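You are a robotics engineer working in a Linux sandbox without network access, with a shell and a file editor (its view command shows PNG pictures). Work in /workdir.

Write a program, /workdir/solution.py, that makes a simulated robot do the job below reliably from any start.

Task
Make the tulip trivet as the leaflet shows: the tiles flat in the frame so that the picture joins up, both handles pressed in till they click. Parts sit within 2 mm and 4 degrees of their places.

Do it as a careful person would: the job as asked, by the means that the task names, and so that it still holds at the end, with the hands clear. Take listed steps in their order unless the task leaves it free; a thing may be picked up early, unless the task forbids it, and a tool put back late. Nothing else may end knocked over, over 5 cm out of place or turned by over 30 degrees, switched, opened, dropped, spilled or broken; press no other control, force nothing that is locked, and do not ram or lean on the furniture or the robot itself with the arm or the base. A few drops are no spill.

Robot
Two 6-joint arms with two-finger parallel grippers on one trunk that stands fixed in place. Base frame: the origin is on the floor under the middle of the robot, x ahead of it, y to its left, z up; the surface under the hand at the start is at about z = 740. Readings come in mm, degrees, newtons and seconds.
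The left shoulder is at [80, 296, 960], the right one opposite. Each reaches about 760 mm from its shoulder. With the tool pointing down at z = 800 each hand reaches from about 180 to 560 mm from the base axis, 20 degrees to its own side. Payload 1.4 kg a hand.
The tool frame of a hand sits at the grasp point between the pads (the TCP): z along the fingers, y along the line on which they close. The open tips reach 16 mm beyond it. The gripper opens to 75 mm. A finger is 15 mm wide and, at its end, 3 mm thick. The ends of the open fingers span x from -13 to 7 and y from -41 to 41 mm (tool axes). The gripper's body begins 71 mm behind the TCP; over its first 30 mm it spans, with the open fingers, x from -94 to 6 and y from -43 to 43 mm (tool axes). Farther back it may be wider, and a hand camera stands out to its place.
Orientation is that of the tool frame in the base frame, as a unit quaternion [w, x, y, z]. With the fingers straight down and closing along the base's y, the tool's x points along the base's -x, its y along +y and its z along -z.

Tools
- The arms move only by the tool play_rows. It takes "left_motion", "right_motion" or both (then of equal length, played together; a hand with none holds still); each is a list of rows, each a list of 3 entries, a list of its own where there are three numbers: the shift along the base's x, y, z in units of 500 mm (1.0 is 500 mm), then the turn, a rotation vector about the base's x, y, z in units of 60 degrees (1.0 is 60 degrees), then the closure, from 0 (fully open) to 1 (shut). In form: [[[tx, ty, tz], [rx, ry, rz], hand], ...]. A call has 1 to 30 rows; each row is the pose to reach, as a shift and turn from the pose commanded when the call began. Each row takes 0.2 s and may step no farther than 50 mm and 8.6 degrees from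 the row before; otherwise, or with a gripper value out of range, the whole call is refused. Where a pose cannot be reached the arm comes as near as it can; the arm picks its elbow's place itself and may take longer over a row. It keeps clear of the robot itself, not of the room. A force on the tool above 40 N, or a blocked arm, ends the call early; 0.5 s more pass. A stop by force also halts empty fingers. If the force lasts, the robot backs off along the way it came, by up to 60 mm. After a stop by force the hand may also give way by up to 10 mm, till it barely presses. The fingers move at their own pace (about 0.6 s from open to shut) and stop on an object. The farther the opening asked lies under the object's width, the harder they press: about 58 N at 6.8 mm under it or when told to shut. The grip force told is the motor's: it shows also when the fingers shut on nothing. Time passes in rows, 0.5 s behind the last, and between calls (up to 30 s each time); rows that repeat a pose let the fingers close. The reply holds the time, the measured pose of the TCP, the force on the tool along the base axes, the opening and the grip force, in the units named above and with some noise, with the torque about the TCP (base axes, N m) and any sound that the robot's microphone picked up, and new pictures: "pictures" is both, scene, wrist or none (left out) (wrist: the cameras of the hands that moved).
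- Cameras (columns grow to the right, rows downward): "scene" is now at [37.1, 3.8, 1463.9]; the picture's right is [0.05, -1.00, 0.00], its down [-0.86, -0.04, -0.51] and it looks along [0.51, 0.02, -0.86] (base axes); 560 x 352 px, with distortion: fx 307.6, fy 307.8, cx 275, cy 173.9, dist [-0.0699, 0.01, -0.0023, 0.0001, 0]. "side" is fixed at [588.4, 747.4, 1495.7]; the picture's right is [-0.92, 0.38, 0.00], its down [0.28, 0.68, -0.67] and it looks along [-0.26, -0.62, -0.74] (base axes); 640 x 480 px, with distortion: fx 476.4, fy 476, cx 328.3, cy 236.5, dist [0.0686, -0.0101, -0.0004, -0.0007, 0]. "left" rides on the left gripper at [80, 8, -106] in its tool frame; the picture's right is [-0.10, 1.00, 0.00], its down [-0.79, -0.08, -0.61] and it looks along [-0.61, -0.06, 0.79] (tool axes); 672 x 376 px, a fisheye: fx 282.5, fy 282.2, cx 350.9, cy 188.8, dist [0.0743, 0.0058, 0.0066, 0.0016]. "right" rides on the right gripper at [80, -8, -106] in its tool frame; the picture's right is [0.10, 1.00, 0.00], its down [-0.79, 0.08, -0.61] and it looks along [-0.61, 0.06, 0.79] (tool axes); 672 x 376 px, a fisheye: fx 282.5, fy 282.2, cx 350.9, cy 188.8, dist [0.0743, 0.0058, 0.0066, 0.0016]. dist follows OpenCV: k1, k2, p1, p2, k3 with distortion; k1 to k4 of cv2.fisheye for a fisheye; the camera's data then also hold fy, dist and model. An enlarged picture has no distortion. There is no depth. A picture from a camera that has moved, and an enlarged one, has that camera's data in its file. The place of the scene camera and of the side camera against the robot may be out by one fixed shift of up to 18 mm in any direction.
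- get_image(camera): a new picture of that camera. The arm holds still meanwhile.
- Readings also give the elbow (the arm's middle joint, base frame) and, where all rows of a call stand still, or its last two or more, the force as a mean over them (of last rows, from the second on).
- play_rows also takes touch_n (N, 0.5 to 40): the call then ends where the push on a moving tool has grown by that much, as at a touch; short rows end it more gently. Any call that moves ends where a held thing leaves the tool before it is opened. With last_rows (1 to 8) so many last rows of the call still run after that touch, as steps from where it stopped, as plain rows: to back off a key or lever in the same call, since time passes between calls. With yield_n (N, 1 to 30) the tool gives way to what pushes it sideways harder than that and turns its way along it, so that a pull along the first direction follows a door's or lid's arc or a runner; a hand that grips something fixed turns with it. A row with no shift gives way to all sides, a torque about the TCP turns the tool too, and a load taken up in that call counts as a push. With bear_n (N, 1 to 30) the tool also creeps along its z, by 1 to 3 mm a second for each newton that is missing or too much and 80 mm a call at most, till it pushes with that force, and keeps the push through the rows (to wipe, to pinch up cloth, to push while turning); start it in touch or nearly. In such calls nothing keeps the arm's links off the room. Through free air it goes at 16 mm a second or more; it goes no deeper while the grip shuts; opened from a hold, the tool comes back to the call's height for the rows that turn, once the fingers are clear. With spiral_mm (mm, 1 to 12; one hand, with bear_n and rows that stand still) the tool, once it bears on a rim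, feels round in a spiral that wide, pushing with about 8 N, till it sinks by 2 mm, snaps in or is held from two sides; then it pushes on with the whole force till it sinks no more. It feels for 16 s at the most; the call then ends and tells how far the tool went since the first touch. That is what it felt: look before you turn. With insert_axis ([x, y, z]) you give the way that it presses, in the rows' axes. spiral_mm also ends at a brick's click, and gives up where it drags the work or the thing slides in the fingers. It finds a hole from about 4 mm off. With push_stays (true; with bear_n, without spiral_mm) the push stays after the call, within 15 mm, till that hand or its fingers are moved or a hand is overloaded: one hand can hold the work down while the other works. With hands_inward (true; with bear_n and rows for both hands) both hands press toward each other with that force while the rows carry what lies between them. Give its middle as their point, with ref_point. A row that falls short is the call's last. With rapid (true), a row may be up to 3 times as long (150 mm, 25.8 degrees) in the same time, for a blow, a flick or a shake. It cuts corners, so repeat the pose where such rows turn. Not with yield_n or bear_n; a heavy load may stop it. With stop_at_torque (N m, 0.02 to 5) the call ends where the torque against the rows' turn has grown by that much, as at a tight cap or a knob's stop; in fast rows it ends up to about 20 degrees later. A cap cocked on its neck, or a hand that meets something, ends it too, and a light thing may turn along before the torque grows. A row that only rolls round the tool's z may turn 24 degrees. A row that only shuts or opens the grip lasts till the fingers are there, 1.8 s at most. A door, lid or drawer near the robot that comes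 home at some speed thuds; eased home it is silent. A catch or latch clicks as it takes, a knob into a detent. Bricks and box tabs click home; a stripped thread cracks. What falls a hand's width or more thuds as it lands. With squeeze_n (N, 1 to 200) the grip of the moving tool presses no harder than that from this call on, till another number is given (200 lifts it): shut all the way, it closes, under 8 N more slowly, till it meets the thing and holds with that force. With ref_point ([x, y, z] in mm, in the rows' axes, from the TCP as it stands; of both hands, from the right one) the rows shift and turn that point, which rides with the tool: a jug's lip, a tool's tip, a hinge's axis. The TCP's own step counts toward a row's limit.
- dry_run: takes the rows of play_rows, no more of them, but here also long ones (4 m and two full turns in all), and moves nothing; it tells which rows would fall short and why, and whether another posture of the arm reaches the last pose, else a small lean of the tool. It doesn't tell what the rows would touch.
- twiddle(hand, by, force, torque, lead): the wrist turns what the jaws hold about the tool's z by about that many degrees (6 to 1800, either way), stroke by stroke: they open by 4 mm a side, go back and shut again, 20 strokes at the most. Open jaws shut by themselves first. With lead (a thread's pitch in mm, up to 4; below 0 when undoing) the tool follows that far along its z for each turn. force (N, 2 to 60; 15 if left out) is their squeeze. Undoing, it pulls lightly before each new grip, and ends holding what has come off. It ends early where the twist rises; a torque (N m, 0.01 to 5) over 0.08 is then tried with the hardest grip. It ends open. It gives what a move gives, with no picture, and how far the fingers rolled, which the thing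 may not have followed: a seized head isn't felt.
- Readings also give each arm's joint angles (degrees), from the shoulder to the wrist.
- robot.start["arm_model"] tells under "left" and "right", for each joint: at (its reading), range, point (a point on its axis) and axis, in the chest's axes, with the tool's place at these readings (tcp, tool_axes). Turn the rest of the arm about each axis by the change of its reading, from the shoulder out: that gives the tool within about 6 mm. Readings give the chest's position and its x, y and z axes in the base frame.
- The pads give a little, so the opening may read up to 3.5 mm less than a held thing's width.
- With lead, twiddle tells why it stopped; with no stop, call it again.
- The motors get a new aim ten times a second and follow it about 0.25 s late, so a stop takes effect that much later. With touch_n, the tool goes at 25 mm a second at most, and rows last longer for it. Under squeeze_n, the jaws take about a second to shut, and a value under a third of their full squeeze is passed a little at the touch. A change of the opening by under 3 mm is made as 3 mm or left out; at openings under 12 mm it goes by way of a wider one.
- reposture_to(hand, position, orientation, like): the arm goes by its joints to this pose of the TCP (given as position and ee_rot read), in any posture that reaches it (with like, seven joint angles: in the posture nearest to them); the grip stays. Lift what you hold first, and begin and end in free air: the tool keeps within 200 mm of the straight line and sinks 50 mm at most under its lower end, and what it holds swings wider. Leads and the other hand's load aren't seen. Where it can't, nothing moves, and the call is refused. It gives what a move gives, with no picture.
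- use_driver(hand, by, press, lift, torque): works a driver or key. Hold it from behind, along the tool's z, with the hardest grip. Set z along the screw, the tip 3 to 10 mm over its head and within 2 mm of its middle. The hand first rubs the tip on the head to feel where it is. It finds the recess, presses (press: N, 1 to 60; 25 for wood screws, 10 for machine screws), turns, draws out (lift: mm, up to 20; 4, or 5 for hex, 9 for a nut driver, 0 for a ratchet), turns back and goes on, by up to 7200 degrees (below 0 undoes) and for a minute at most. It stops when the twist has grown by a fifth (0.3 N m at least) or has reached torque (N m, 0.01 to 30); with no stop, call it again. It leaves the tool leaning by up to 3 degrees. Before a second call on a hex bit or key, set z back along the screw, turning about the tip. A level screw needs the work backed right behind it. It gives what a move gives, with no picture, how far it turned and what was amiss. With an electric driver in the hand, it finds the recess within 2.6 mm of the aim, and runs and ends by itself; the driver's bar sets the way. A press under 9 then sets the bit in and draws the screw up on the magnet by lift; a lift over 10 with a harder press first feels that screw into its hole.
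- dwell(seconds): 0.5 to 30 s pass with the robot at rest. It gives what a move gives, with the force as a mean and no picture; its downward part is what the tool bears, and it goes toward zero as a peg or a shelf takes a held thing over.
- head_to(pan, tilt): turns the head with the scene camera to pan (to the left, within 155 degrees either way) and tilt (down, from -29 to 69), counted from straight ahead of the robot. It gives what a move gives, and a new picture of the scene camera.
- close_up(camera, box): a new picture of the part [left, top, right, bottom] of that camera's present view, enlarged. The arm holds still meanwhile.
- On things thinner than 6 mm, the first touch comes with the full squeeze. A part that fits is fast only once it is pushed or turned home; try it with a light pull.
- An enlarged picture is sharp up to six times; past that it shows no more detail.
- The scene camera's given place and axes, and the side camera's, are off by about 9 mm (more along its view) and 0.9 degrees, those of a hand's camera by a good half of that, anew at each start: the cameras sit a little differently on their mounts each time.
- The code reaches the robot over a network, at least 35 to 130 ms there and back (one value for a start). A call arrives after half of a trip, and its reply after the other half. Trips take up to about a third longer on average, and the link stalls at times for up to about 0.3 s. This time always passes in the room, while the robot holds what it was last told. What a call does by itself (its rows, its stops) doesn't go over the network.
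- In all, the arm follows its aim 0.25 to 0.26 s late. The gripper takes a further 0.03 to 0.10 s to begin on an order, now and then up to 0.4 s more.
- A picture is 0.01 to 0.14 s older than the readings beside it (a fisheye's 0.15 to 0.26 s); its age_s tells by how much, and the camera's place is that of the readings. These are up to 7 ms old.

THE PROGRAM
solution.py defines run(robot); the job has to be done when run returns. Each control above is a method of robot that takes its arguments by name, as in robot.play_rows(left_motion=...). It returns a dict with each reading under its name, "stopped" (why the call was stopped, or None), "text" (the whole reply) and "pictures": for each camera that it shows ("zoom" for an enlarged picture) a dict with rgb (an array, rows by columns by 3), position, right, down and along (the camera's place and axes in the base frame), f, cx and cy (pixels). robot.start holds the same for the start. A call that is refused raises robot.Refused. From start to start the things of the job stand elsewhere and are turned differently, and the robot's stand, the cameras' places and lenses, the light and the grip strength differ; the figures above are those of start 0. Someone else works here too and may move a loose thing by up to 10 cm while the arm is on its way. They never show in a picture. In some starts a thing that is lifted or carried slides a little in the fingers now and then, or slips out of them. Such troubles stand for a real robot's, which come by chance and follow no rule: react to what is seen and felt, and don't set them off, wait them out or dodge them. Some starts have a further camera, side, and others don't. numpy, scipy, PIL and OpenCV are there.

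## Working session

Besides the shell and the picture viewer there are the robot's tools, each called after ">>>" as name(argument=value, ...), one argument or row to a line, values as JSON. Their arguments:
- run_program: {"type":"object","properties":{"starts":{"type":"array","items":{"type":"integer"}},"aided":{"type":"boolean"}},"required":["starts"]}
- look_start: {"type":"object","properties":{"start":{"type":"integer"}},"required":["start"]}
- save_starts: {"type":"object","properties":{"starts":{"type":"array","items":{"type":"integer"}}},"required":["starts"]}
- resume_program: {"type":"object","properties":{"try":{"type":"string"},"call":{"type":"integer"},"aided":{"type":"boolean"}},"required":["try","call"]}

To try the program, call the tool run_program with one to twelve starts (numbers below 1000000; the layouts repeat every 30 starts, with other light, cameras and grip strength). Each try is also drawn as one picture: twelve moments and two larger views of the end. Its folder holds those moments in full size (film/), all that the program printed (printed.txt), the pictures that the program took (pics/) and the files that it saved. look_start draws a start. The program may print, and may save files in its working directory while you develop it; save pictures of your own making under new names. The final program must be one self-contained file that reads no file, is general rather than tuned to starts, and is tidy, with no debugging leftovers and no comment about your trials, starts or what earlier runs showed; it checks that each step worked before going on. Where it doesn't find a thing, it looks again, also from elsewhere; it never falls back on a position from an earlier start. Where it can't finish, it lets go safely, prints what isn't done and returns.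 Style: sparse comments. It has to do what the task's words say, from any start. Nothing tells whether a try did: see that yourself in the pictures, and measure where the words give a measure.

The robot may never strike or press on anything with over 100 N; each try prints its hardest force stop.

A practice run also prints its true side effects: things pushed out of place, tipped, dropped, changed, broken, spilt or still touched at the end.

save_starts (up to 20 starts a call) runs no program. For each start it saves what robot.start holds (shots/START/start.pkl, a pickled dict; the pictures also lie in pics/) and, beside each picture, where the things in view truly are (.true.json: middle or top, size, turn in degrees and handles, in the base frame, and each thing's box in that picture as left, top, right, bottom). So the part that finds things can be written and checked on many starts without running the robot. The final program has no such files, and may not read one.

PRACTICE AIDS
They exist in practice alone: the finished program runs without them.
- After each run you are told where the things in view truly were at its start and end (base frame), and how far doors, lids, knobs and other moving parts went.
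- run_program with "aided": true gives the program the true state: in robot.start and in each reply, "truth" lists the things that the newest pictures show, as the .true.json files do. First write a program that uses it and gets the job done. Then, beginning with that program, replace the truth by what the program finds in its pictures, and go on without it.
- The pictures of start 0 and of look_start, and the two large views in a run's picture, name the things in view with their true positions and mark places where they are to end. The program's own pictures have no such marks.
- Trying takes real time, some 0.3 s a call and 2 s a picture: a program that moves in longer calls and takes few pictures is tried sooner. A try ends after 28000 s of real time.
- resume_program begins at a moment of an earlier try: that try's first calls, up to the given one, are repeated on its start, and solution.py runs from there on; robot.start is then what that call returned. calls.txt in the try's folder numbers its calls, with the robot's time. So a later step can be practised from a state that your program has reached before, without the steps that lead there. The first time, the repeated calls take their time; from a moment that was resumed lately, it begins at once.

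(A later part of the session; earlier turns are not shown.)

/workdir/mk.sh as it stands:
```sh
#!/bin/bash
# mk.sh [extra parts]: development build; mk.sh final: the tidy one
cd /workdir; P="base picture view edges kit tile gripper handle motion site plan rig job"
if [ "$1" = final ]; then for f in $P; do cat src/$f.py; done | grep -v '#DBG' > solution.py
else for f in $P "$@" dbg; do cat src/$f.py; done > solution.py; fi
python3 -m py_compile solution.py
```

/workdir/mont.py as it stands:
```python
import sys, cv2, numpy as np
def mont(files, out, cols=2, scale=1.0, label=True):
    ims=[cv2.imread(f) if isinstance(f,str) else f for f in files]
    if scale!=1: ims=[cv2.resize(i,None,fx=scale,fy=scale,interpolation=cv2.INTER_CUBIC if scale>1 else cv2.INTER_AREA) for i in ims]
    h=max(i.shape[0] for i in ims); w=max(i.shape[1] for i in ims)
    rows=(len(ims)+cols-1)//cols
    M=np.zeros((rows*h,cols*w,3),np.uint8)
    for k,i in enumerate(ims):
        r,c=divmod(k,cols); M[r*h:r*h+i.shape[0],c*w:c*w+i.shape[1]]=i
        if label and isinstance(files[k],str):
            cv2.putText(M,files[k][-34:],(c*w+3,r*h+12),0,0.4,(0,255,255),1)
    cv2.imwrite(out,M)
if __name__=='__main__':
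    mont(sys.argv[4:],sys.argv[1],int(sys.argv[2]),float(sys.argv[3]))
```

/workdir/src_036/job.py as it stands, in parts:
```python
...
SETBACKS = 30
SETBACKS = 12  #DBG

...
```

View /workdir/runs/037_start27/film.png

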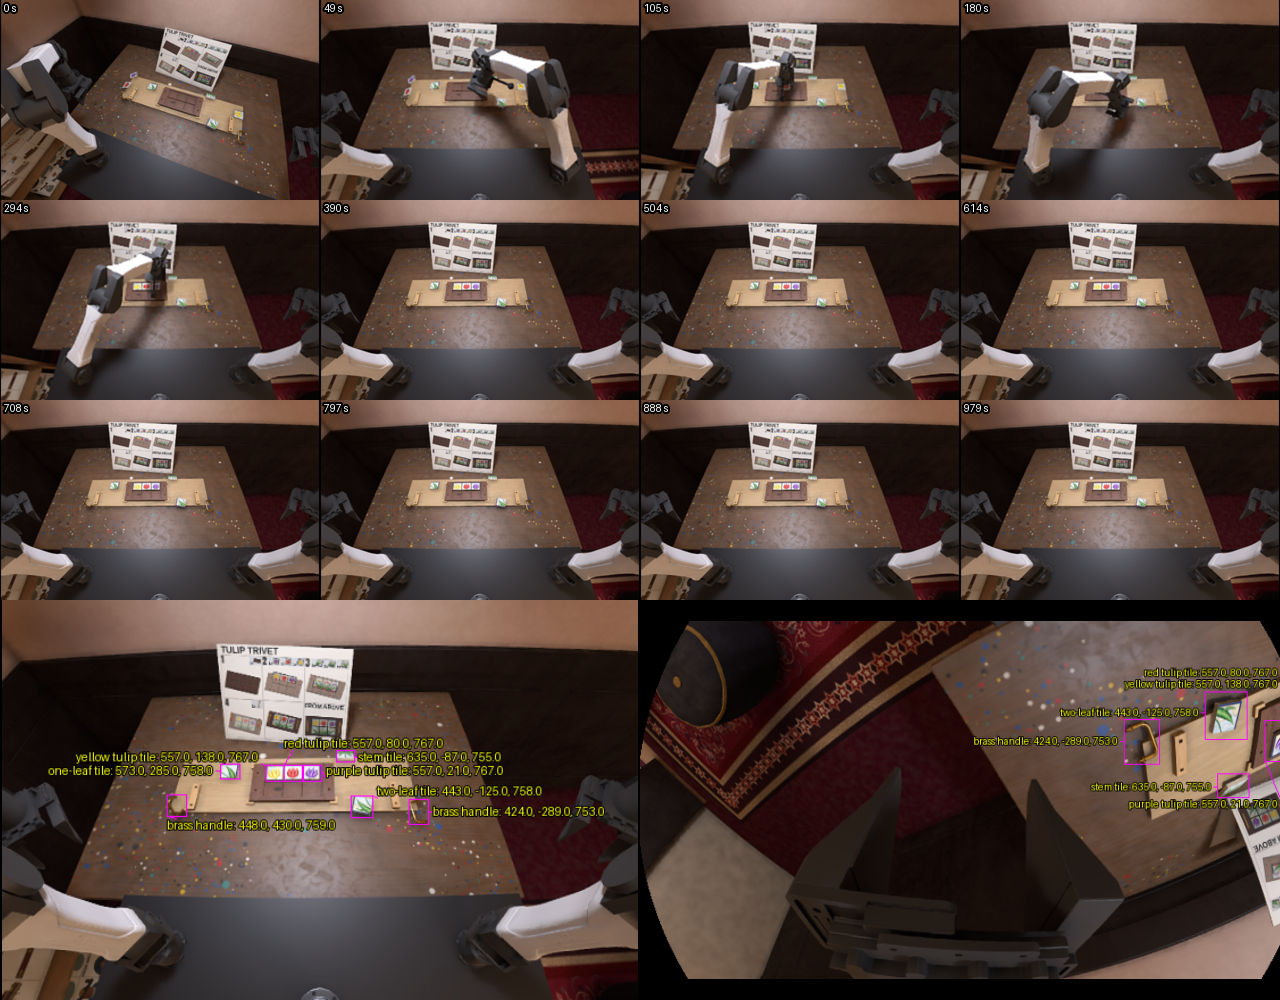

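```bash
cd /workdir; cp solution.py final_037.py; ls runs/037_start27/pics | grep png | tail -6; ls runs/037_start27/film; grep -n head_to runs/037_start27/calls.txt | head -4; grep -n head_to runs/037_start21/calls.txt | tr '\n' ';'
```

```text
437_right.png
441_scene.png
442_zoom.png
443_zoom.png
444_zoom.png
447_right.png
00_0s.png
01_49s.png
02_105s.png
03_180s.png
04_294s.png
05_390s.png
06_504s.png
07_614s.png
08_708s.png
09_797s.png
10_888s.png
11_979s.png
2:2 4.4 s head_to
122:122 322.4 s head_to
132:132 344.2 s head_to
142:142 366.6 s head_to
2:2 4.7 s head_to;110:110 284.5 s head_to;114:114 303.7 s head_to;118:118 324.7 s head_to;122:122 346.1 s head_to;138:138 444.2 s head_to;142:142 464.2 s head_to;146:146 485.4 s head_to;150:150 506.1 s head_to;154:154 526.7 s head_to;158:158 548.5 s head_to;162:162 570.7 s head_to;188:188 799.6 s head_to;192:192 822.3 s head_to;196:196 845.2 s head_to;200:200 868.1 s head_to;204:204 892.1 s head_to;208:208 917.3 s head_to;234:234 1151.3 s head_to;238:238 1172.5 s head_to;242:242 1193.3 s head_to;246:246 1213.1 s head_to;272:272 1423.0 s head_to;276:276 1444.8 s head_to;280:280 1466.3 s head_to;284:284 1490.0 s head_to;288:288 1512.4 s head_to;314:314 1735.0 s head_to;318:318 1757.2 s head_to;322:322 1780.2 s head_to;326:326 1802.8 s head_to;357:357 1966.3 s head_to;454:454 2214.6 s head_to;599:599 2471.7 s head_to;
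```

```bash
cd /workdir; sed -i 's/^SETBACKS = 12  #DBG/SETBACKS = 8  #DBG/' src/job.py; ./mk.sh
```

```text
(no output)
```

>>> run_program(
  starts=[27,21,22],
  aided=true,
)

```text
start 27: the program ran to its end; ended at 489 s after 191 calls; force stops 0; side effects: none; picture: runs/038_start27/film.png
truly, at the start (base frame, mm): yellow tulip tile middle [557.0, -265.0, 758.0], turned 179.0 degrees; red tulip tile middle [527.0, 457.0, 755.0], turned 1.0 degrees; purple tulip tile middle [628.0, 453.0, 757.0], turned -56.0 degrees; two-leaf tile middle [443.0, -125.0, 758.0], turned -103.0 degrees; stem tile middle [635.0, -87.0, 755.0], turned 89.0 degrees; one-leaf tile middle [573.0, 285.0, 758.0], turned 0.0 degrees; brass handle middle [448.0, 430.0, 759.0], turned 128.0 degrees; brass handle middle [424.0, -289.0, 753.0], turned -123.0 degrees
truly, at the end (base frame, mm): yellow tulip tile middle [557.0, 139.0, 767.0], turned -90.0 degrees; red tulip tile middle [557.0, 80.0, 767.0], turned -91.0 degrees; purple tulip tile middle [557.0, 22.0, 767.0], turned -90.0 degrees; two-leaf tile middle [443.0, -125.0, 758.0], turned -103.0 degrees; stem tile middle [635.0, -87.0, 755.0], turned 90.0 degrees; one-leaf tile middle [573.0, 285.0, 758.0], turned 0.0 degrees; brass handle middle [448.0, 430.0, 759.0], turned 128.0 degrees; brass handle middle [424.0, -289.0, 753.0], turned -123.0 degrees
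  66 stopped in row 17 (left hand): the held thing left the tool; the commanded pose is now the None
Setback: the yellow tulip slipped out
Room for stem [106.2 -166.4 9.9]
Setback: no grip reaches the stem
Room for stem [106.1 -166.5 9.9]
Setback: no grip reaches the stem
Room for stem [106.1 -166.5 9.9]
Setback: no grip reaches the stem
Room for stem [106.1 -166.4 9.9]
Setback: no grip reaches the stem
Room for stem [106.1 -166.5 9.9]
Setback: no grip reaches the stem
Room for stem [106.1 -166.4 9.9]
Setback: no grip reaches the stem
Room for stem [106.1 -166.5 9.9]
Setback: no grip reaches the stem
Not done: stem, two-leaf, one-leaf, first handle, second handle
End: calls 191 real 328 cpu 46

start 21: the program ran to its end; ended at 939 s after 399 calls; force stops 0; side effects: none; picture: runs/038_start21/film.png
truly, at the start (base frame, mm): yellow tulip tile middle [558.0, -448.0, 758.0], turned 98.0 degrees; red tulip tile middle [577.0, 249.0, 758.0], turned 14.0 degrees; purple tulip tile middle [372.0, 61.0, 756.0], turned 164.0 degrees; two-leaf tile middle [383.0, -301.0, 758.0], turned 121.0 degrees; stem tile middle [566.0, -343.0, 758.0], turned -42.0 degrees; one-leaf tile middle [569.0, 82.0, 758.0], turned -146.0 degrees; brass handle middle [477.0, 141.0, 759.0], turned 90.0 degrees; brass handle middle [365.0, -434.0, 750.0], turned 180.0 degrees; trivet frame middle [478.0, -120.0, 760.0], turned -90.0 degrees; kit board middle [478.0, -120.0, 752.0], turned -90.0 degrees
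truly, at the end (base frame, mm): yellow tulip tile middle [508.0, -62.0, 767.0], turned -90.0 degrees; red tulip tile middle [508.0, -120.0, 767.0], turned -89.0 degrees; purple tulip tile middle [509.0, -178.0, 767.0], turned -90.0 degrees; two-leaf tile middle [450.0, -62.0, 767.0], turned -90.0 degrees; stem tile middle [450.0, -120.0, 767.0], turned -90.0 degrees; one-leaf tile middle [451.0, -178.0, 767.0], turned -90.0 degrees; brass handle middle [480.0, -231.0, 779.0], turned 90.0 degrees; brass handle middle [479.0, -9.0, 779.0], turned 90.0 degrees
  108 stopped in row 13 (right hand): the held thing left the tool; the commanded pose is now th None
Setback: the stem slipped out
  159 stopped in row 9 (right hand): the held thing left the tool; the commanded pose is now the None
Setback: the two-leaf slipped out
  206 stopped in row 7 (right hand): the held thing left the tool; the commanded pose is now the None
Setback: the one-leaf slipped out
  319 stopped in row 7 (left hand): the held thing left the tool; the commanded pose is now the  None
Setback: the second handle slipped out
The trivet is made.
End: calls 399 real 787 cpu 66

start 22: the program ran to its end; ended at 832 s after 383 calls; force stops 0; side effects: none; picture: runs/038_start22/film.png
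truly, at the start (base frame, mm): yellow tulip tile middle [483.0, -351.0, 758.0], turned -142.0 degrees; red tulip tile middle [408.0, 113.0, 758.0], turned 58.0 degrees; purple tulip tile middle [550.0, 254.0, 757.0], turned 29.0 degrees; two-leaf tile middle [391.0, -341.0, 758.0], turned 93.0 degrees; stem tile middle [569.0, -338.0, 758.0], turned 16.0 degrees; one-leaf tile middle [559.0, 62.0, 758.0], turned -49.0 degrees; brass handle middle [435.0, 253.0, 755.0], turned 87.0 degrees; brass handle middle [372.0, -247.0, 754.0], turned -180.0 degrees; trivet frame middle [478.0, -120.0, 760.0], turned -90.0 degrees; kit board middle [478.0, -120.0, 752.0], turned -90.0 degrees
truly, at the end (base frame, mm): yellow tulip tile middle [507.0, -61.0, 767.0], turned -90.0 degrees; red tulip tile middle [507.0, -120.0, 767.0], turned -90.0 degrees; purple tulip tile middle [507.0, -178.0, 767.0], turned -90.0 degrees; two-leaf tile middle [449.0, -62.0, 767.0], turned -90.0 degrees; stem tile middle [448.0, -120.0, 767.0], turned -90.0 degrees; one-leaf tile middle [449.0, -179.0, 767.0], turned -90.0 degrees; brass handle middle [478.0, -9.0, 779.0], turned 89.0 degrees; brass handle middle [478.0, -231.0, 779.0], turned 90.0 degrees
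The trivet is made.
End: calls 383 real 739 cpu 53
```

```bash
cd /workdir; ls runs/038_start27/*.pkl; grep -n "Room" -B8 runs/038_start27/log.txt | sed -n 1,30p | cut -c1-200; sed -n 80,120p dev.py; python3 - <<'E'
from mont import mont
import glob
fs=sorted(glob.glob('runs/037_start27/pics/*.png'))
mont([fs[-3],fs[-1]],'v/a.png',2,1.4)
E
```

```text
runs/038_start27/kept.pkl
runs/038_start27/state128.pkl
runs/038_start27/state138.pkl
runs/038_start27/state148.pkl
runs/038_start27/state158.pkl
runs/038_start27/state168.pkl
runs/038_start27/state178.pkl
runs/038_start27/state188.pkl
runs/038_start27/state66.pkl
145-120  58   kit left 0.87 [0.05 0.02 0.55] [0.01 -0.04 -0.08] [0.09 0.07 0.05 0.03 0.06 0.05]
146-120  60   spot purple tulip 0.86 [0.33 -0.05 -0.13] [-0.39 -0.27 -0.04]
147-120  60   at hover [0.11 0.80 -0.40] [-0.44 -0.06 -0.19] [-30.9 62.8 54.2 38.9 13.3 26.1]
148-123  60   kit left 0.79 [-0.99 -0.38 -1.87] [0.02 0.07 -0.02] [0.16 0.09 0.07 0.03 0.06 0.06]
149-123  62   spot purple tulip 0.96 [0.45 0.56 -0.46] [-0.18 0.10 -0.26]
150-123  62 seat purple tulip left 0 [0.11 0.80 -0.40] -> [0.00 0.00 0.00] [0.00 0.00 0.00] True
151-127  62   go right [-0.16 -0.59 2.15] [-0.11 0.10 0.10] [-0.07 -0.34 -0.62 0.27 0.17 0.18] [0.00 0.00 0.00] True
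152-128  62   kit right 1.00 [2.62 -0.37 0.27] [-0.22 -0.12 0.34] [0.14 0.19 0.13 0.03 0.07 0.03]
153:128  63 Room for stem [106.2 -166.4 9.9]
154-128  63 setback: no grip reaches the stem
155-135  63   base [-0.01 -0.40 0.00] [0.00 0.00 0.05]
156-135  63 survey {'one-le': ([45.0, 206.0, 9.0], 1), 'two-le': ([-85.0, -205.0, 10.0], 0), 'stem': ([106.0, -166.0, 10.0], 25), 'first ': ([-89.0, 364.0, 2.0], 98), 'second': ([-106.0, -352.0, 3.0],
157-137  63   go right [1.11 0.50 0.61] [0.30 -0.15 0.08] [0.00 -0.30 -0.30 0.00 0.00 0.00] [0.00 0.00 0.00] False
158-138  63   kit right 0.99 [-0.36 -1.61 2.20] [0.00 -0.47 0.12] [0.36 0.34 0.25 0.04 0.13 0.06]
159:138  64 Room for stem [106.1 -166.5 9.9]
160-138  64 setback: no grip reaches the stem
161-145  64   base [-0.02 -0.36 0.00] [0.00 0.00 0.05]
162-145  64 survey {'one-le': ([45.0, 206.0, 9.0], 1), 'two-le': ([-85.0, -205.0, 10.0], 0), 'stem': ([106.0, -166.0, 10.0], 25), 'first ': ([-89.0, 364.0, 2.0], 97), 'second': ([-108.0, -352.0, 5.0],
163-147  64   go right [-0.91 0.46 -0.22] [-0.13 -0.13 0.03] [0.02 -0.35 -0.19 0.02 -0.12 -0.01] [0.00 0.00 0.00] False
164-148  64   kit right 0.95 [1.35 -0.23 -0.85] [-0.26 0.48 0.27] [0.27 0.10 0.10 0.04 0.09 0.07]
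165:148  65 Room for stem [106.1 -166.5 9.9]
166-148  65 setback: no grip reaches the stem
167-155  65   base [-0.01 -0.37 0.00] [0.00 0.00 0.05]
168-155  65 survey {'one-le': ([45.0, 206.0, 9.0], 1), 'two-le': ([-85.0, -205.0, 10.0], 0), 'stem': ([106.0, -166.0, 10.0], 25), 'first ': ([-89.0, 364.0, 2.0], 98), 'second': ([-107.0, -352.0, 3.0],
169-157  65   go right [0.57 -0.63 0.15] [0.03 0.14 -0.15] [-0.03 -0.28 -0.36 0.14 -0.04 -0.01] [0.00 0.00 0.00] False
170-158  65   kit right 0.96 [-0.26 -1.61 1.09] [-0.14 0.17 0.18] [0.27 0.22 0.28 0.04 0.09 0.05]
171:158  66 Room for stem [106.1 -166.4 9.9]
172-158  66 setback: no grip reaches the stem
173-165  66   base [-0.02 -0.36 0.00] [0.00 0.00 0.05]
174-165  66 survey {'one-le': ([45.0, 206.0, 9.0], 1), 'two-le': ([-85.0, -205.0, 10.0], 0), 'stem': ([106.0, -166.0, 10.0], 25), 'first ': ([-89.0, 364.0, 2.0], 98), 'second': ([-107.0, -352.0, 5.0],
def parked(a):
    side=1 if a.hand=='left' else -1
    a.q=arm_joints(a.hand, pose(rz(40 * side) @ DOWN, [215, 490 * side, 1000])); a.parked=True
def parts_at(K,i): return dict(next(k for k in K[i::-1] if k['tag']=='kit')['parts'])
def state(path):
    d=pickle.load(open('/workdir/runs/'+path+'.pkl','rb')); j=Job.__new__(Job); j.parts,j.done,j.arms=d['parts'],d['done'],[]
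    for v in d['arms']: a=Arm.__new__(Arm); vars(a).update(v); j.arms.append(a)
    return j
```

View /workdir/v/a.png

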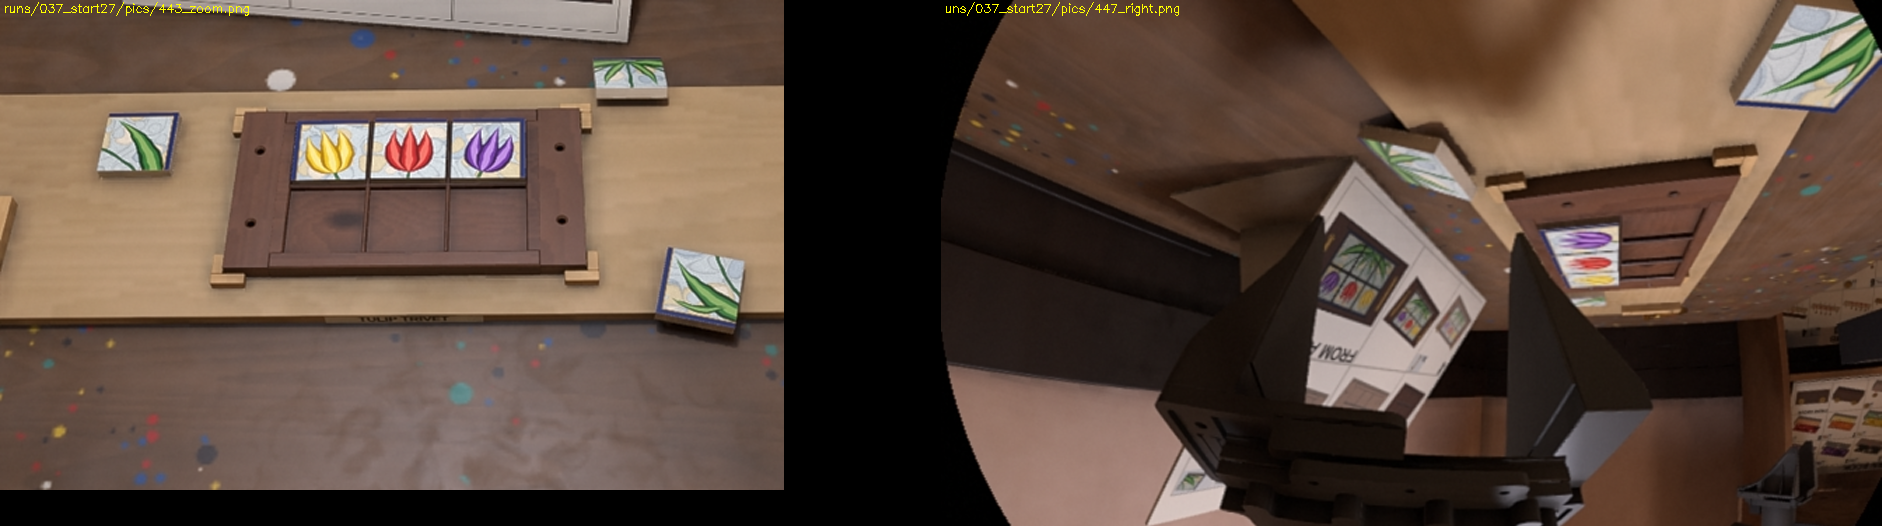

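```bash
cd /workdir && ls && wc -l src/* && cat mk.sh && cat dev.py && cat ed.py
```

```text
__pycache__
dev.py
ed.py
final_037.py
finger.pkl
hT.pkl
kin0.py
lg.sh
mk.sh
mkpic.py
mkx.sh
mont.py
parts.pkl
pics
runs
shots
sk.py
solution.py
src
src_024
src_026
src_029
src_036
start0
t_col.py
t_dim.py
t_em.py
t_f0.py
t_f1.py
t_f2.py
t_f3.py
t_fr.py
t_fr2.py
t_geo.py
t_h0.py
t_h1.py
t_h2.py
t_ho.py
t_k2.py
t_k3.py
t_k4.py
t_kin.py
t_kp.py
t_lead.py
t_lf.py
t_lf2.py
t_mv.py
t_pc.py
t_ph.py
t_pk.py
t_pl.py
t_rand.py
t_rep.py
t_sv.py
t_tile.py
t_tmpl.py
t_wr.py
tab.py
tmpl0.pkl
v
wr.pkl
   147 src/base.py
    35 src/dbg.py
    27 src/e1.py
     2 src/e10.py
    14 src/e11.py
    15 src/e12.py
    12 src/e13.py
    19 src/e14.py
    34 src/e2.py
    38 src/e3.py
    17 src/e4.py
    30 src/e5.py
    16 src/e6.py
    31 src/e7.py
    22 src/e8.py
    18 src/e9.py
   100 src/edges.py
    33 src/explore_lib.py
    79 src/gripper.py
   201 src/handle.py
   472 src/job.py
   140 src/kit.py
   225 src/motion.py
    83 src/motion_old.py
    80 src/picture.py
   283 src/plan.py
   260 src/rig.py
   106 src/site.py
   169 src/tile.py
    71 src/view.py
    37 src/x_lib.py
  2816 total
#!/bin/bash
# mk.sh [extra parts]: development build; mk.sh final: the tidy one
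cd /workdir; P="base picture view edges kit tile gripper handle motion site plan rig job"
if [ "$1" = final ]; then for f in $P; do cat src/$f.py; done | grep -v '#DBG' > solution.py
else for f in $P "$@" dbg; do cat src/$f.py; done > solution.py; fi
python3 -m py_compile solution.py
import pickle, json, glob, sys, time

for _f in ('base','picture','view','edges','kit','tile','gripper','handle','motion','site','plan'): exec(open(f'/workdir/src/{_f}.py').read())
np.set_printoptions(precision=2,suppress=True,linewidth=170)
from mont import mont
def load(path):
    d=json.load(open(path+'.json')); d={k:(np.array(v) if isinstance(v,list) else v) for k,v in d.items()}
    d['rgb']=cv2.imread(path+'.png')[:,:,::-1].copy(); return d
def bgr(rgb,gain=1.0): return np.clip(np.asarray(rgb,np.float32)[:,:,::-1]*gain,0,255).astype(np.uint8).copy()
def draw(v,polys,T=None,s=2,gain=1.3,col=(0,255,0),img=None):
    im=cv2.resize(bgr(v.rgb,gain),None,fx=s,fy=s,interpolation=cv2.INTER_CUBIC) if img is None else img
    for p in polys:
        p=np.asarray(p,float); q=np.concatenate([np.linspace(a,b,12) for a,b in zip(p[:-1],p[1:])])
        uv=(v.project(q,T)+0.5)*s-0.5
        if np.abs(uv).max()<1e5: cv2.polylines(im,[np.round(uv*16).astype(np.int32)],False,col,1,cv2.LINE_AA,4)
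    return im
def dots(im,uv,s=2,col=(0,255,0),r=1):
    for u in np.asarray(uv).reshape(-1,2):
        if np.abs(u).max()<1e4: cv2.circle(im,tuple(np.round(((u+0.5)*s-0.5)*16).astype(int)),int(r*16),col,-1,cv2.LINE_AA,4)
    return im
def rect(x0,x1,y0,y1,z): return [[x0,y0,z],[x1,y0,z],[x1,y1,z],[x0,y1,z],[x0,y0,z]]
def circle(c,r,n=16):
    a=np.linspace(0,2*np.pi,n+1); return np.stack([c[0]+r*np.cos(a),c[1]+r*np.sin(a),c[2]+0*a],1)
def things(l):
    t=l['truth']; return t['things'] if isinstance(t,dict) else t
def true_kit(s):
    for k in (s,s%30,s%30+30):
        for f in glob.glob(f'/workdir/shots/{k}/pics/*.true.json'):
            for t in json.load(open(f))['things']:
                if t['name']=='kit board': return pose(None,t['centre'][:2]+[753])
def survey(s,run='008'):
    L=pickle.load(open(f'/workdir/runs/{run}_start{s}/log.pkl','rb'))
    V=[View(l['pic']) for l in L]
    K=search_kit(V[0]); K,q,_=fit_kit(V[:1],K,(8,4,2)); 
    for v in V: v.T=V[0].T
    K,q,_=fit_kit(V[:3],K,(4,2,2))
    return L,V,K,q
def world(s,run='008'):
    L,V,K,q=survey(s,run); Kt=true_kit(s)
    if Kt is None: Kt=pose(None,{6:[478,-120,753],12:[478,-20,753],15:[528,80,753]}[s%30])
    for v in V: v.T=inv(K)@v.T
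    return L,V,Kt
for _f in ('rig','job'): exec(open(f'/workdir/src/{_f}.py').read())
def log(*a): pass
def keep(*a,**k): pass
def kept(run):
    K=pickle.load(open(glob.glob(f'/workdir/runs/{run:03d}_*/kept.pkl' if isinstance(run,int) else f'/workdir/runs/{run}/kept.pkl')[0],'rb')); return K
def kview(k):
    rgb=cv2.imdecode(k['png'],1); p=dict(rgb=rgb,f=k['f'][0],fy=k['f'][1],cx=k['c'][0],cy=k['c'][1],dist=k['dist'],model='fisheye' if k['fisheye'] else None,right=[1,0,0],down=[0,1,0],along=[0,0,1],position=[0,0,0])
    v=View(p,k['cam'])
    if k['mask'] is not None: v.mask=np.unpackbits(k['mask'])[:v.h*v.w].reshape(v.h,v.w)>0
    return v
def kdraw(k,s=1.5,gain=1.3):
    v=kview(k); t=k['tag']
    if t=='kit': im=draw(v,[rect(-69,69,-127,127,14),rect(-100,100,-370,370,0)]+[rect(x-27.6,x+27.6,y-27.6,y+27.6,14) for x in (-29,29) for y in (-58,0,58)],k['K'],s,gain)
    elif t=='tile':
        im=draw(v,[rect(-27,27,-27,27,0)],k['T'],s,gain,col=(255,0,0))
        if k['M'] is not None: im=draw(v,[rect(-27,27,-27,27,0)],k['M'],s,gain,img=im)
    elif t=='handle':
        im=draw(v,[SPINE[:len(SPINE)//2],SPINE[len(SPINE)//2:]],k['T'],s,gain,col=(255,0,0))
        if k['M'] is not None: dots(im,v.project(handle_outline(apply(inv(k['M']),v.T[:3,3]))[0],k['M']),s,r=0.8)
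    else: im=draw(v,[],None,s,gain)
    if v.mask is not None:
        cs,_=cv2.findContours(cv2.resize(v.mask.astype(np.uint8),im.shape[1::-1],interpolation=cv2.INTER_NEAREST),cv2.RETR_LIST,cv2.CHAIN_APPROX_SIMPLE); cv2.drawContours(im,cs,-1,(0,0,255),1)
    cv2.putText(im,'%s %.2f'%(t,k.get('share',0)),(5,20),0,0.6,(0,255,255),2); return im
def terms_img(v,K,reach=1.5,s=1.6):
    im=cv2.resize(bgr(v.rgb,1.5),None,fx=s,fy=s,interpolation=cv2.INTER_CUBIC)
    for (_,p,uv,n,w) in kit_terms(v,K,reach)[0]:
        r=((v.project(p,K)-uv)*n).sum(1)
        for a,b,c in zip(uv,r,w):
            if c>0.1: dots(im,a,s,(0,255,0) if abs(b)<1 else (0,0,255),1.2)
    return im
def arms_at(K,i):
    out=[]
    for hand in HANDS:
        k=next(k for k in K[i::-1] if k.get('arm') and k['arm']['hand']==hand and k['tag']=='kit')['arm']
        a=Arm.__new__(Arm); a.hand=hand; a.base=k['base']; a.errors=k['errors']; a.q=k['q']; a.seen_at=k['q']; a.mount=k['mount']; a.opening=k['opening']; a.load=None; a.hold=None; a.mishaps=[]; a.parked=False; a.closure=0.0; a.bias=np.zeros(6)
        out.append(a)
    return out
def parked(a):
    side=1 if a.hand=='left' else -1
    a.q=arm_joints(a.hand, pose(rz(40 * side) @ DOWN, [215, 490 * side, 1000])); a.parked=True
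def parts_at(K,i): return dict(next(k for k in K[i::-1] if k['tag']=='kit')['parts'])
def state(path):
    d=pickle.load(open('/workdir/runs/'+path+'.pkl','rb')); j=Job.__new__(Job); j.parts,j.done,j.arms=d['parts'],d['done'],[]
    for v in d['arms']: a=Arm.__new__(Arm); vars(a).update(v); j.arms.append(a)
    return j
def sub(f,a,b):
    f='/workdir/src/'+f+'.py'; s=open(f).read(); assert a in s,(f,a); open(f,'w').write(s.replace(a,b,1))
def between(f,a,b,new):
    f='/workdir/src/'+f+'.py'; s=open(f).read(); i=s.index(a); j=s.index(b,i) if b else len(s); open(f,'w').write(s[:i]+new+s[j:])
```

```bash
cd /workdir && cat src/plan.py
```

```text
# ---------------------------------------------------------------- choosing grips

Plan = namedtuple('Plan', 'cost arm grip opening rest')
SPREADS, STAND_OFF = (7, 4, 2), 42.0
BITE, HOVER, TILE_LET_GO, RUB_OPENING = 7.0, 9.3, 61.0, 22.0
PAD = np.array([0.5, 0.0, 13.5])
REST_X, REST_YS = -160.0, (0.0, 90.0, -90.0, 180.0, -180.0, 270.0, -270.0)


def tile_grip(yaw, lean, slide, bite):
    """The tool in a tile's axes, with the fingertips so far below the painted face."""
    R = ry(-lean) @ DOWN
    return pose(rz(yaw)) @ pose(R, [slide - (R @ PAD)[0], 0, -bite - (FINGER @ R.T)[:, 2].min()])


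TILE_GRIPS = [((abs(lean - 5) / 20) ** 3 + (slide / 9) ** 2, tile_grip(yaw, lean, slide, BITE), slide)
              for yaw in range(0, 360, 90) for lean in range(-30, 51, 10) for slide in (0, 8, -8, 16, -16)]
RUBS = [((lean / 25) ** 2 + abs(slide) / 8, tile_grip(yaw, lean, slide, 0.0))
        for yaw in range(0, 360, 20) for lean in (0, 14, 28, 42) for slide in (0, -14)]


def hover_of(name):
    return shifted(seat_of(name), HOVER * UP)


def reach_cost(arm, T):
    """The strain of a pose and of the way in to it; a hand that is over it already is favoured."""
    cost, above = arm.strain(T), shifted(T, STAND_OFF * way_out(T))
    return cost + arm.strain(above, 1.0) / 4 + min(rows_between(arm.pose, above) / 5, 1.0) if cost < np.inf else cost


def pick_cost(arm, T, opening, maps):
    cost = reach_cost(arm, T)
    return cost + crowding(maps, T, opening, 1.4) if cost < np.inf else cost


def put_cost(arm, T, opening, maps):
    cost = arm.strain(T)
    if cost == np.inf:
        return cost
    return cost + max(72 - arm.rough_aim(T)[2], 0) / 16 + crowding(maps[1:], T, opening)


def free_rests(arm, maps):
    """Level poses on the bare table, with room for the fingers all round."""
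    spots = [(REST_X, arm.base[1, 3] + y) for y in REST_YS]
    area = box_skin((-48, -48, 1), (48, 48, 2), 5.0)
    spots = [p for p in spots if clearance(maps[0], pose(None, [*p, TABLE]), area) > 0]
    return [pose(rz(yaw), [*p, TABLE]) for p in spots[:3] for yaw in range(-180, 180, 20)]


def set_down(name, T, grip, tip):
    """A part's pose just over the table, tipped about the line on which the fingers close."""
    R = rot(tip * (T @ grip)[:3, 1]) @ T[:3, :3]
    lowest = min((skin_of(name) @ R[2]).min(), (apply(grip, FINGER_SKIN) @ R[2]).min())
    return pose(R, [T[0, 3], T[1, 3], TABLE + 1.5 - lowest])


def plan_rest(name, picks, rests, maps, opening):
    """The cheapest of the picks that can put a part down in one of the (cost, pose) rests."""
    best = Plan(np.inf, None, None, None, None)
    for tip in (0, 12, -12, 24, -24):
        for pick in picks:
            for later, T in rests:
                cost = pick.cost + later + 3.0 + abs(tip) / 6
                if cost < best.cost:
                    rest = set_down(name, T, pick.grip, tip)
                    cost += put_cost(pick.arm, rest @ pick.grip, opening, maps)
                    if cost < best.cost:
                        best = pick._replace(cost=cost, rest=rest)
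    return best


def tile_rests(name, arms, maps):
    """(cost, pose) of rests, by how easily the tile goes from there to its seat."""
    lasts = [(cost + put_cost(arm, hover_of(name) @ grip, TILE_LET_GO, maps), arm, grip)
             for arm in arms for cost, grip, slide in TILE_GRIPS if slide == 0 and shows_face(grip @ arm.mount, 0.39)]
    lasts = sorted((last for last in lasts if last[0] < np.inf), key=lambda last: last[0])[:14]
    rests = [shifted(T, TILE_THICK * UP) for T in free_rests(arms[0], maps)]
    return sorted(((min([cost + arm.strain(T @ grip) for cost, arm, grip in lasts] + [12.0]), T) for T in rests), key=lambda r: r[0])


def tile_picks(T, arms, maps):
    """Plans for taking a tile by two opposite faces, cheapest first; with less bite where there is no room for the full one."""
    for rise in (0.0, 2.0, 3.8):
        grips = [(cost, shifted(grip, rise * UP)) for cost, grip, _ in TILE_GRIPS]
        picks = [Plan(cost + extra + pick_cost(arm, T @ grip, opening, maps), arm, grip, opening, None)
                 for arm in arms for cost, grip in grips for opening, extra in ((67.0, 0.0), (60.0, 1.2))]
        picks = sorted((p for p in picks if p.cost < np.inf), key=lambda p: p.cost)
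        if picks:
            break
    return picks


def plan_tile(name, parts, arms, aside=False):
    """How to take a tile to its seat, or, where no one grip does both, to a rest on the table first."""
    maps = relief(parts, name, *SPREADS)
    picks = tile_picks(parts[name], arms, maps)
    plans = [p._replace(cost=p.cost + put_cost(p.arm, hover_of(name) @ p.grip, TILE_LET_GO, maps)) for p in picks
             if not aside and shows_face(p.grip @ p.arm.mount, 0.39)]
    if picks and min([p.cost for p in plans] + [np.inf]) > picks[0].cost + 3.0:
        plans.append(plan_rest(name, picks[:25], tile_rests(name, arms, maps), maps, TILE_LET_GO))
    return min((p for p in plans if p.cost < np.inf), key=lambda p: p.cost, default=None)


def plan_nudge(name, parts, arms):
    """How to close the fingers just above the seated tiles, so that they push a caught tile over its pocket."""
    T, hover = parts[name], hover_of(name)
    if not near(seat_of(name), T, 12.0, 7.0):
        return None
    off, maps = unit((T[:3, 3] - hover[:3, 3] - 40 * T[:3, 2])[:2]), relief(parts, None, *SPREADS)
    goals = [(cost, hover @ grip, grip) for cost, grip, slide in TILE_GRIPS if slide == 0 and abs((hover @ grip)[:2, 1] @ off) > 0.7]
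    plans = [Plan(cost + reach_cost(arm, goal) + crowding(maps[1:], goal, 75), arm, inv(T) @ goal, 75.0, goal)
             for arm in arms for cost, goal, grip in goals if shows_face(grip @ arm.mount, 0.39)]
    return min((p for p in plans if p.cost < np.inf), key=lambda p: p.cost, default=None)


def plan_peek(point, arms, maps):
    """(arm, pose) for a close look at a point."""
    peeks = [(arm, pose(rz(yaw) @ ry(-lean) @ DOWN, point + rz(yaw) @ [-back, 0, 75]))
             for arm in arms for yaw in range(-90, 91, 30) for lean in (15, 35) for back in (0, 60, 120)]
    costs = [arm.strain(T, 8.0) + np.linalg.norm(T[:3, 3] - point) / 50 for arm, T in peeks]
    ranked = [peeks[k] for k in np.argsort(costs) if costs[k] < np.inf]
    return next(((arm, T) for arm, T in ranked if clearance(maps[0], T, gripper_skin(75)) > 20), None)


def plan_rub(T, way, arms, maps):
    """How to rest the fingertips on a tile's face and draw it by so much."""
    best, end = Plan(np.inf, None, None, None, None), shifted(T, way)
    for arm, (cost, grip) in itertools.product(arms, RUBS):
        cost += reach_cost(arm, T @ grip) + arm.strain(end @ grip)
        if cost < best.cost:
            cost += max(crowding(maps, shifted(M, 2 * UP) @ grip, RUB_OPENING) for M in (T, end))
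            best = min(best, Plan(cost, arm, grip, RUB_OPENING, None), key=lambda p: p.cost)
    return best if best.cost < np.inf else None


def plan_drag(name, parts, arms):
    """The shift that takes a tile that no grip reaches to where one does."""
    T, maps = parts[name], relief(parts, name, *SPREADS)
    bare, = relief(parts, name, 0)
    floor = min(clearance(bare, T, TILE_SKIN), 0) - 2.0
    best = (np.inf, None)
    for d in ring(12):
        free = next(s for s in range(8, 110, 4) if s > 100 or clearance(bare, shifted(T, s * d), TILE_SKIN) < floor) - 8
        for length in {min(free, 35), free} if free > 10 else ():
            picks = tile_picks(shifted(T, length * d), arms, maps)
            rub = picks and plan_rub(T, length * d, arms, maps)
            if rub:
                best = min(best, (rub.cost + picks[0].cost + length / 50, length * d), key=lambda b: b[0])
    return best[1]


# ---------------------------------------------------------------- choosing grips on handles
# A handle that lies is taken from above; the other hand then takes it over by its bar, in line with the pins.

TUBE_OPENING, TUBE_LET_GO, TUBE_BITE = 24.0, 15.0, 5.5
TUBE_PLACES = [(cost, np.array(point) * [s, 1, 1], np.array(along) * [s, 1, 1]) for s in (1, -1) for cost, point, along in (
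    (0.0, (2, 0, 0), (1, 0, 0)), (0.3, (19, 0, 0), (1, 0, 0)), (0.9, (27, 0, -5), (0.7, 0, -0.7)), (1.3, (32, 0, -14.5), (0, 0, 1)))]
# Ways to get the fingers round the tube, tighter and tighter: cost, height map, opening, step aside, least bite.
TUBE_TRIES = ((0.0, 0, TUBE_OPENING, 0, 4.0), (0.8, 1, TUBE_OPENING, 0, 4.0), (1.6, 1, 18.0, 0, 4.0), (3.5, 2, 16.0, 0, 4.0),
              (5.0, 2, 18.0, 3, 4.0), (5.0, 2, 18.0, -3, 4.0), (8.0, 2, 16.0, 0, 1.5))
MEETINGS = [(x, y) for x in (300.0, 345.0, 385.0) for y in (0.0, 70.0, -70.0)]


@functools.cache
def pinch(lean, bite):
    """The tool on a tube that runs along x, with the fingertips so far past the tube's middle."""
    R = ry(-lean) @ DOWN
    pad = FINGER_SKIN[FINGER_SKIN[:, 1] == 0] @ R.T
    z = -bite - pad[:, 2].min()
    chord = pad[np.abs(pad[:, 2] + z) < 1.6, 0]
    return pose(R, [-(chord.min() + chord.max()) / 2, 0, z])


BAR_GRIPS = [((slide / 7) ** 2 + (lean / 30) ** 2, pose(None, [slide, 0, 0]) @ pinch(lean, 7.0))
             for slide in (0, 6, -6, 10, -10, 14, -14) for lean in (0, 15, 30)]


def handle_picks(T, arms, maps, own, places=TUBE_PLACES, leans=(0, 20, -20, 35, 45)):
    """Plans for taking a handle by its tube from above, cheapest first."""
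    picks = []
    for extra, point, along in places:
        p, d = apply(T, point), T[:3, :3] @ along
        raised = shifted(T, np.clip(FIXED_HEIGHTS[cells(p[None])][0] + TUBE - p[2], 0, 3.0) * UP)
        for flip, lean in itertools.product((0, 180), leans) if abs(d[2]) < 0.7 else ():
            tool = pose(rz(np.degrees(np.arctan2(d[1], d[0])) + flip), apply(raised, point)) @ pinch(lean, TUBE_BITE)
            costs = [(reach_cost(arm, tool), arm) for arm in arms]
            if min(cost for cost, _ in costs) == np.inf or clearance(maps[0], tool, BODY_SKIN) < 3.0:
                continue
            for tight, k, opening, aside, least in TUBE_TRIES:
                at, skin = shifted(tool, aside * tool[:3, 1]), gripper_skin(opening)
                rise = max(-clearance(m, shifted(at, d * way_out(at)), skin) for m in (maps[k], own) for d in (0, 8)) - 1.6
                if rise < TUBE_BITE - least:
                    grip = inv(raised) @ shifted(at, max(rise, 0) * UP)
                    picks += [Plan(cost + extra + tight + (abs(lean - 5) / 25) ** 3 + abs(d[2]), arm, grip, opening, None)
                              for cost, arm in costs if cost < np.inf]
                    break
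    return sorted(picks, key=lambda p: p.cost)


def best_seat(arm, grip, seats, maps):
    """(cost, seat) for pressing a handle in with this grip."""
    if grip[2, 2] > -0.72 or abs(grip[2, 1]) > 0.45 or abs((grip @ [*PAD, 1])[0]) > 19:
        return np.inf, None
    return min(((put_cost(arm, seat @ turn @ grip, TUBE_OPENING, maps) + 4 * abs(grip[2, 1]), seat @ turn)
                for seat in seats for turn in (np.eye(4), FLIP)), key=lambda s: s[0])


def plan_meeting(giver, grip, taker, takes, maps, room=7.0):
    """(cost, the handle's pose, the taker's grip) for a hand-over low above the table."""
    best = (np.inf, None, None)
    for turn in (np.eye(4), FLIP):
        for cost, take in takes:
            take = turn @ take
            if cost > best[0] or grip[:3, 2] @ take[:3, 2] > 0.45 or grippers_apart((grip, TUBE_LET_GO), (take, TUBE_OPENING)) < room:
                continue
            across = unit(grip[:3, 2] - take[:3, 2]) * (1 if giver.hand == 'right' else -1)
            up = -unit(grip[:3, 2] + take[:3, 2])
            for place, yaw, lean in itertools.product(MEETINGS, range(-40, 41, 20), (0, 20, -20)):
                R = rz(yaw) @ ry(-lean) @ [np.cross(across, up), across, up]
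                lowest = min((apply(T, BODY_SKIN) @ R[2]).min() for T in (grip, take))
                H = pose(R, [*apply(giver.base, [*place, 0])[:2], TABLE + max(58, 22 - lowest)])
                total = cost + (abs(yaw) + abs(lean) + abs(place[1]) / 3 + 3 * (H[2, 3] - TABLE - 58)) / 100 + giver.strain(H @ grip, 8.0)
                total += taker.strain(H @ take, 8.0) + taker.strain(backed(H @ take, 70)) / 4 if total < best[0] else 0
                if total < best[0] and min(clearance(maps[0], H @ T, gripper_skin(TUBE_OPENING)) for T in (grip, take)) > 15:
                    best = (total, H, take) if clearance(maps[0], H, HANDLE_SKIN) > 8 else best
            break
    return best


def bar_takes(arm, seats, maps):
    takes = [(cost + best_seat(arm, grip, seats, maps)[0], grip) for cost, grip in BAR_GRIPS]
    return sorted((take for take in takes if take[0] < np.inf), key=lambda take: take[0])


def lying(T):
    """How a handle lies once it is let go on the table."""
    pins = -T[:3, 2] + 0.01 * T[:3, 1]
    R = rz(np.degrees(np.arctan2(pins[1], pins[0])) - 90) @ rx(97)
    middle = apply(T, HANDLE_MIDDLE) - R @ HANDLE_MIDDLE
    return pose(R, [middle[0], middle[1], TABLE + TUBE])


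def plan_handle(name, parts, arms, seats, aside=False):
    """How to take a handle to one of the seats, or to a rest on the table first."""
    T, maps = parts[name], relief(parts, name, *SPREADS)
    takes, known = {arm: bar_takes(arm, seats, maps) for arm in arms}, {}

    def onward(pick):
        key = (pick.arm, *np.round(pick.grip[:3] / [0.3, 0.3, 0.3, 6]).ravel())
        if key not in known:
            taker = arms[1 - arms.index(pick.arm)]
            known[key] = min(best_seat(pick.arm, pick.grip, seats, maps)[0] + abs(apply(pick.grip, PAD)[0]) / 8,
                             2.0 + plan_meeting(pick.arm, pick.grip, taker, takes[taker], maps)[0])
        return pick.cost + known[key]

    picks = handle_picks(T, arms, maps, relief({name: T}, None, 2)[0])
    best = Plan(np.inf, None, None, None, None)
    for pick in picks:
        if pick.cost < best.cost and not aside:
            best = min(best, pick._replace(cost=onward(pick)), key=lambda p: p.cost)
    if picks and best.cost > picks[0].cost + 6.0:
        rests = [R @ pose(T[:3, :3], -T[:3, :3] @ HANDLE_MIDDLE) for R in free_rests(arms[0], maps)]
        agains = [handle_picks(lying(R), arms, maps, maps[2], TUBE_PLACES[2::4], (0,)) for R in rests]
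        rests = [(min([12.0, *map(onward, again)]), R) for again, R in zip(agains, rests)]
        best = min(best, plan_rest(name, picks[:15], rests, maps, TUBE_OPENING), key=lambda p: p.cost)
    return best if best.cost < np.inf else None


def plan_watch(arm, seat, other, maps):
    """A pose from which a hand's camera sees a seat's handle from the side, clear of the other arm."""
    best = (np.inf, None)
    for side, turn, lean, distance in itertools.product((1, -1), (0, 15, 30, 45), (20, 35), (110, 150, 190, 240)):
        R = rz(side * (90 - turn))
        T = pose(R @ ry(-lean) @ DOWN, [*(seat[:3, 3] - distance * R[:, 0])[:2], 68.0])
        cost = arm.strain(T, 8.0) + (turn / 35) ** 2 + distance / 90
        if cost < best[0] and clearance(maps[0], T, gripper_skin(75)) > 15:
            if other.parked or grippers_apart((T, 75), (other.pose, 25)) > 40 and apart(arm.links(T), other.links(other.pose)) > 150:
                best = (cost, T)
    return best[1]
```

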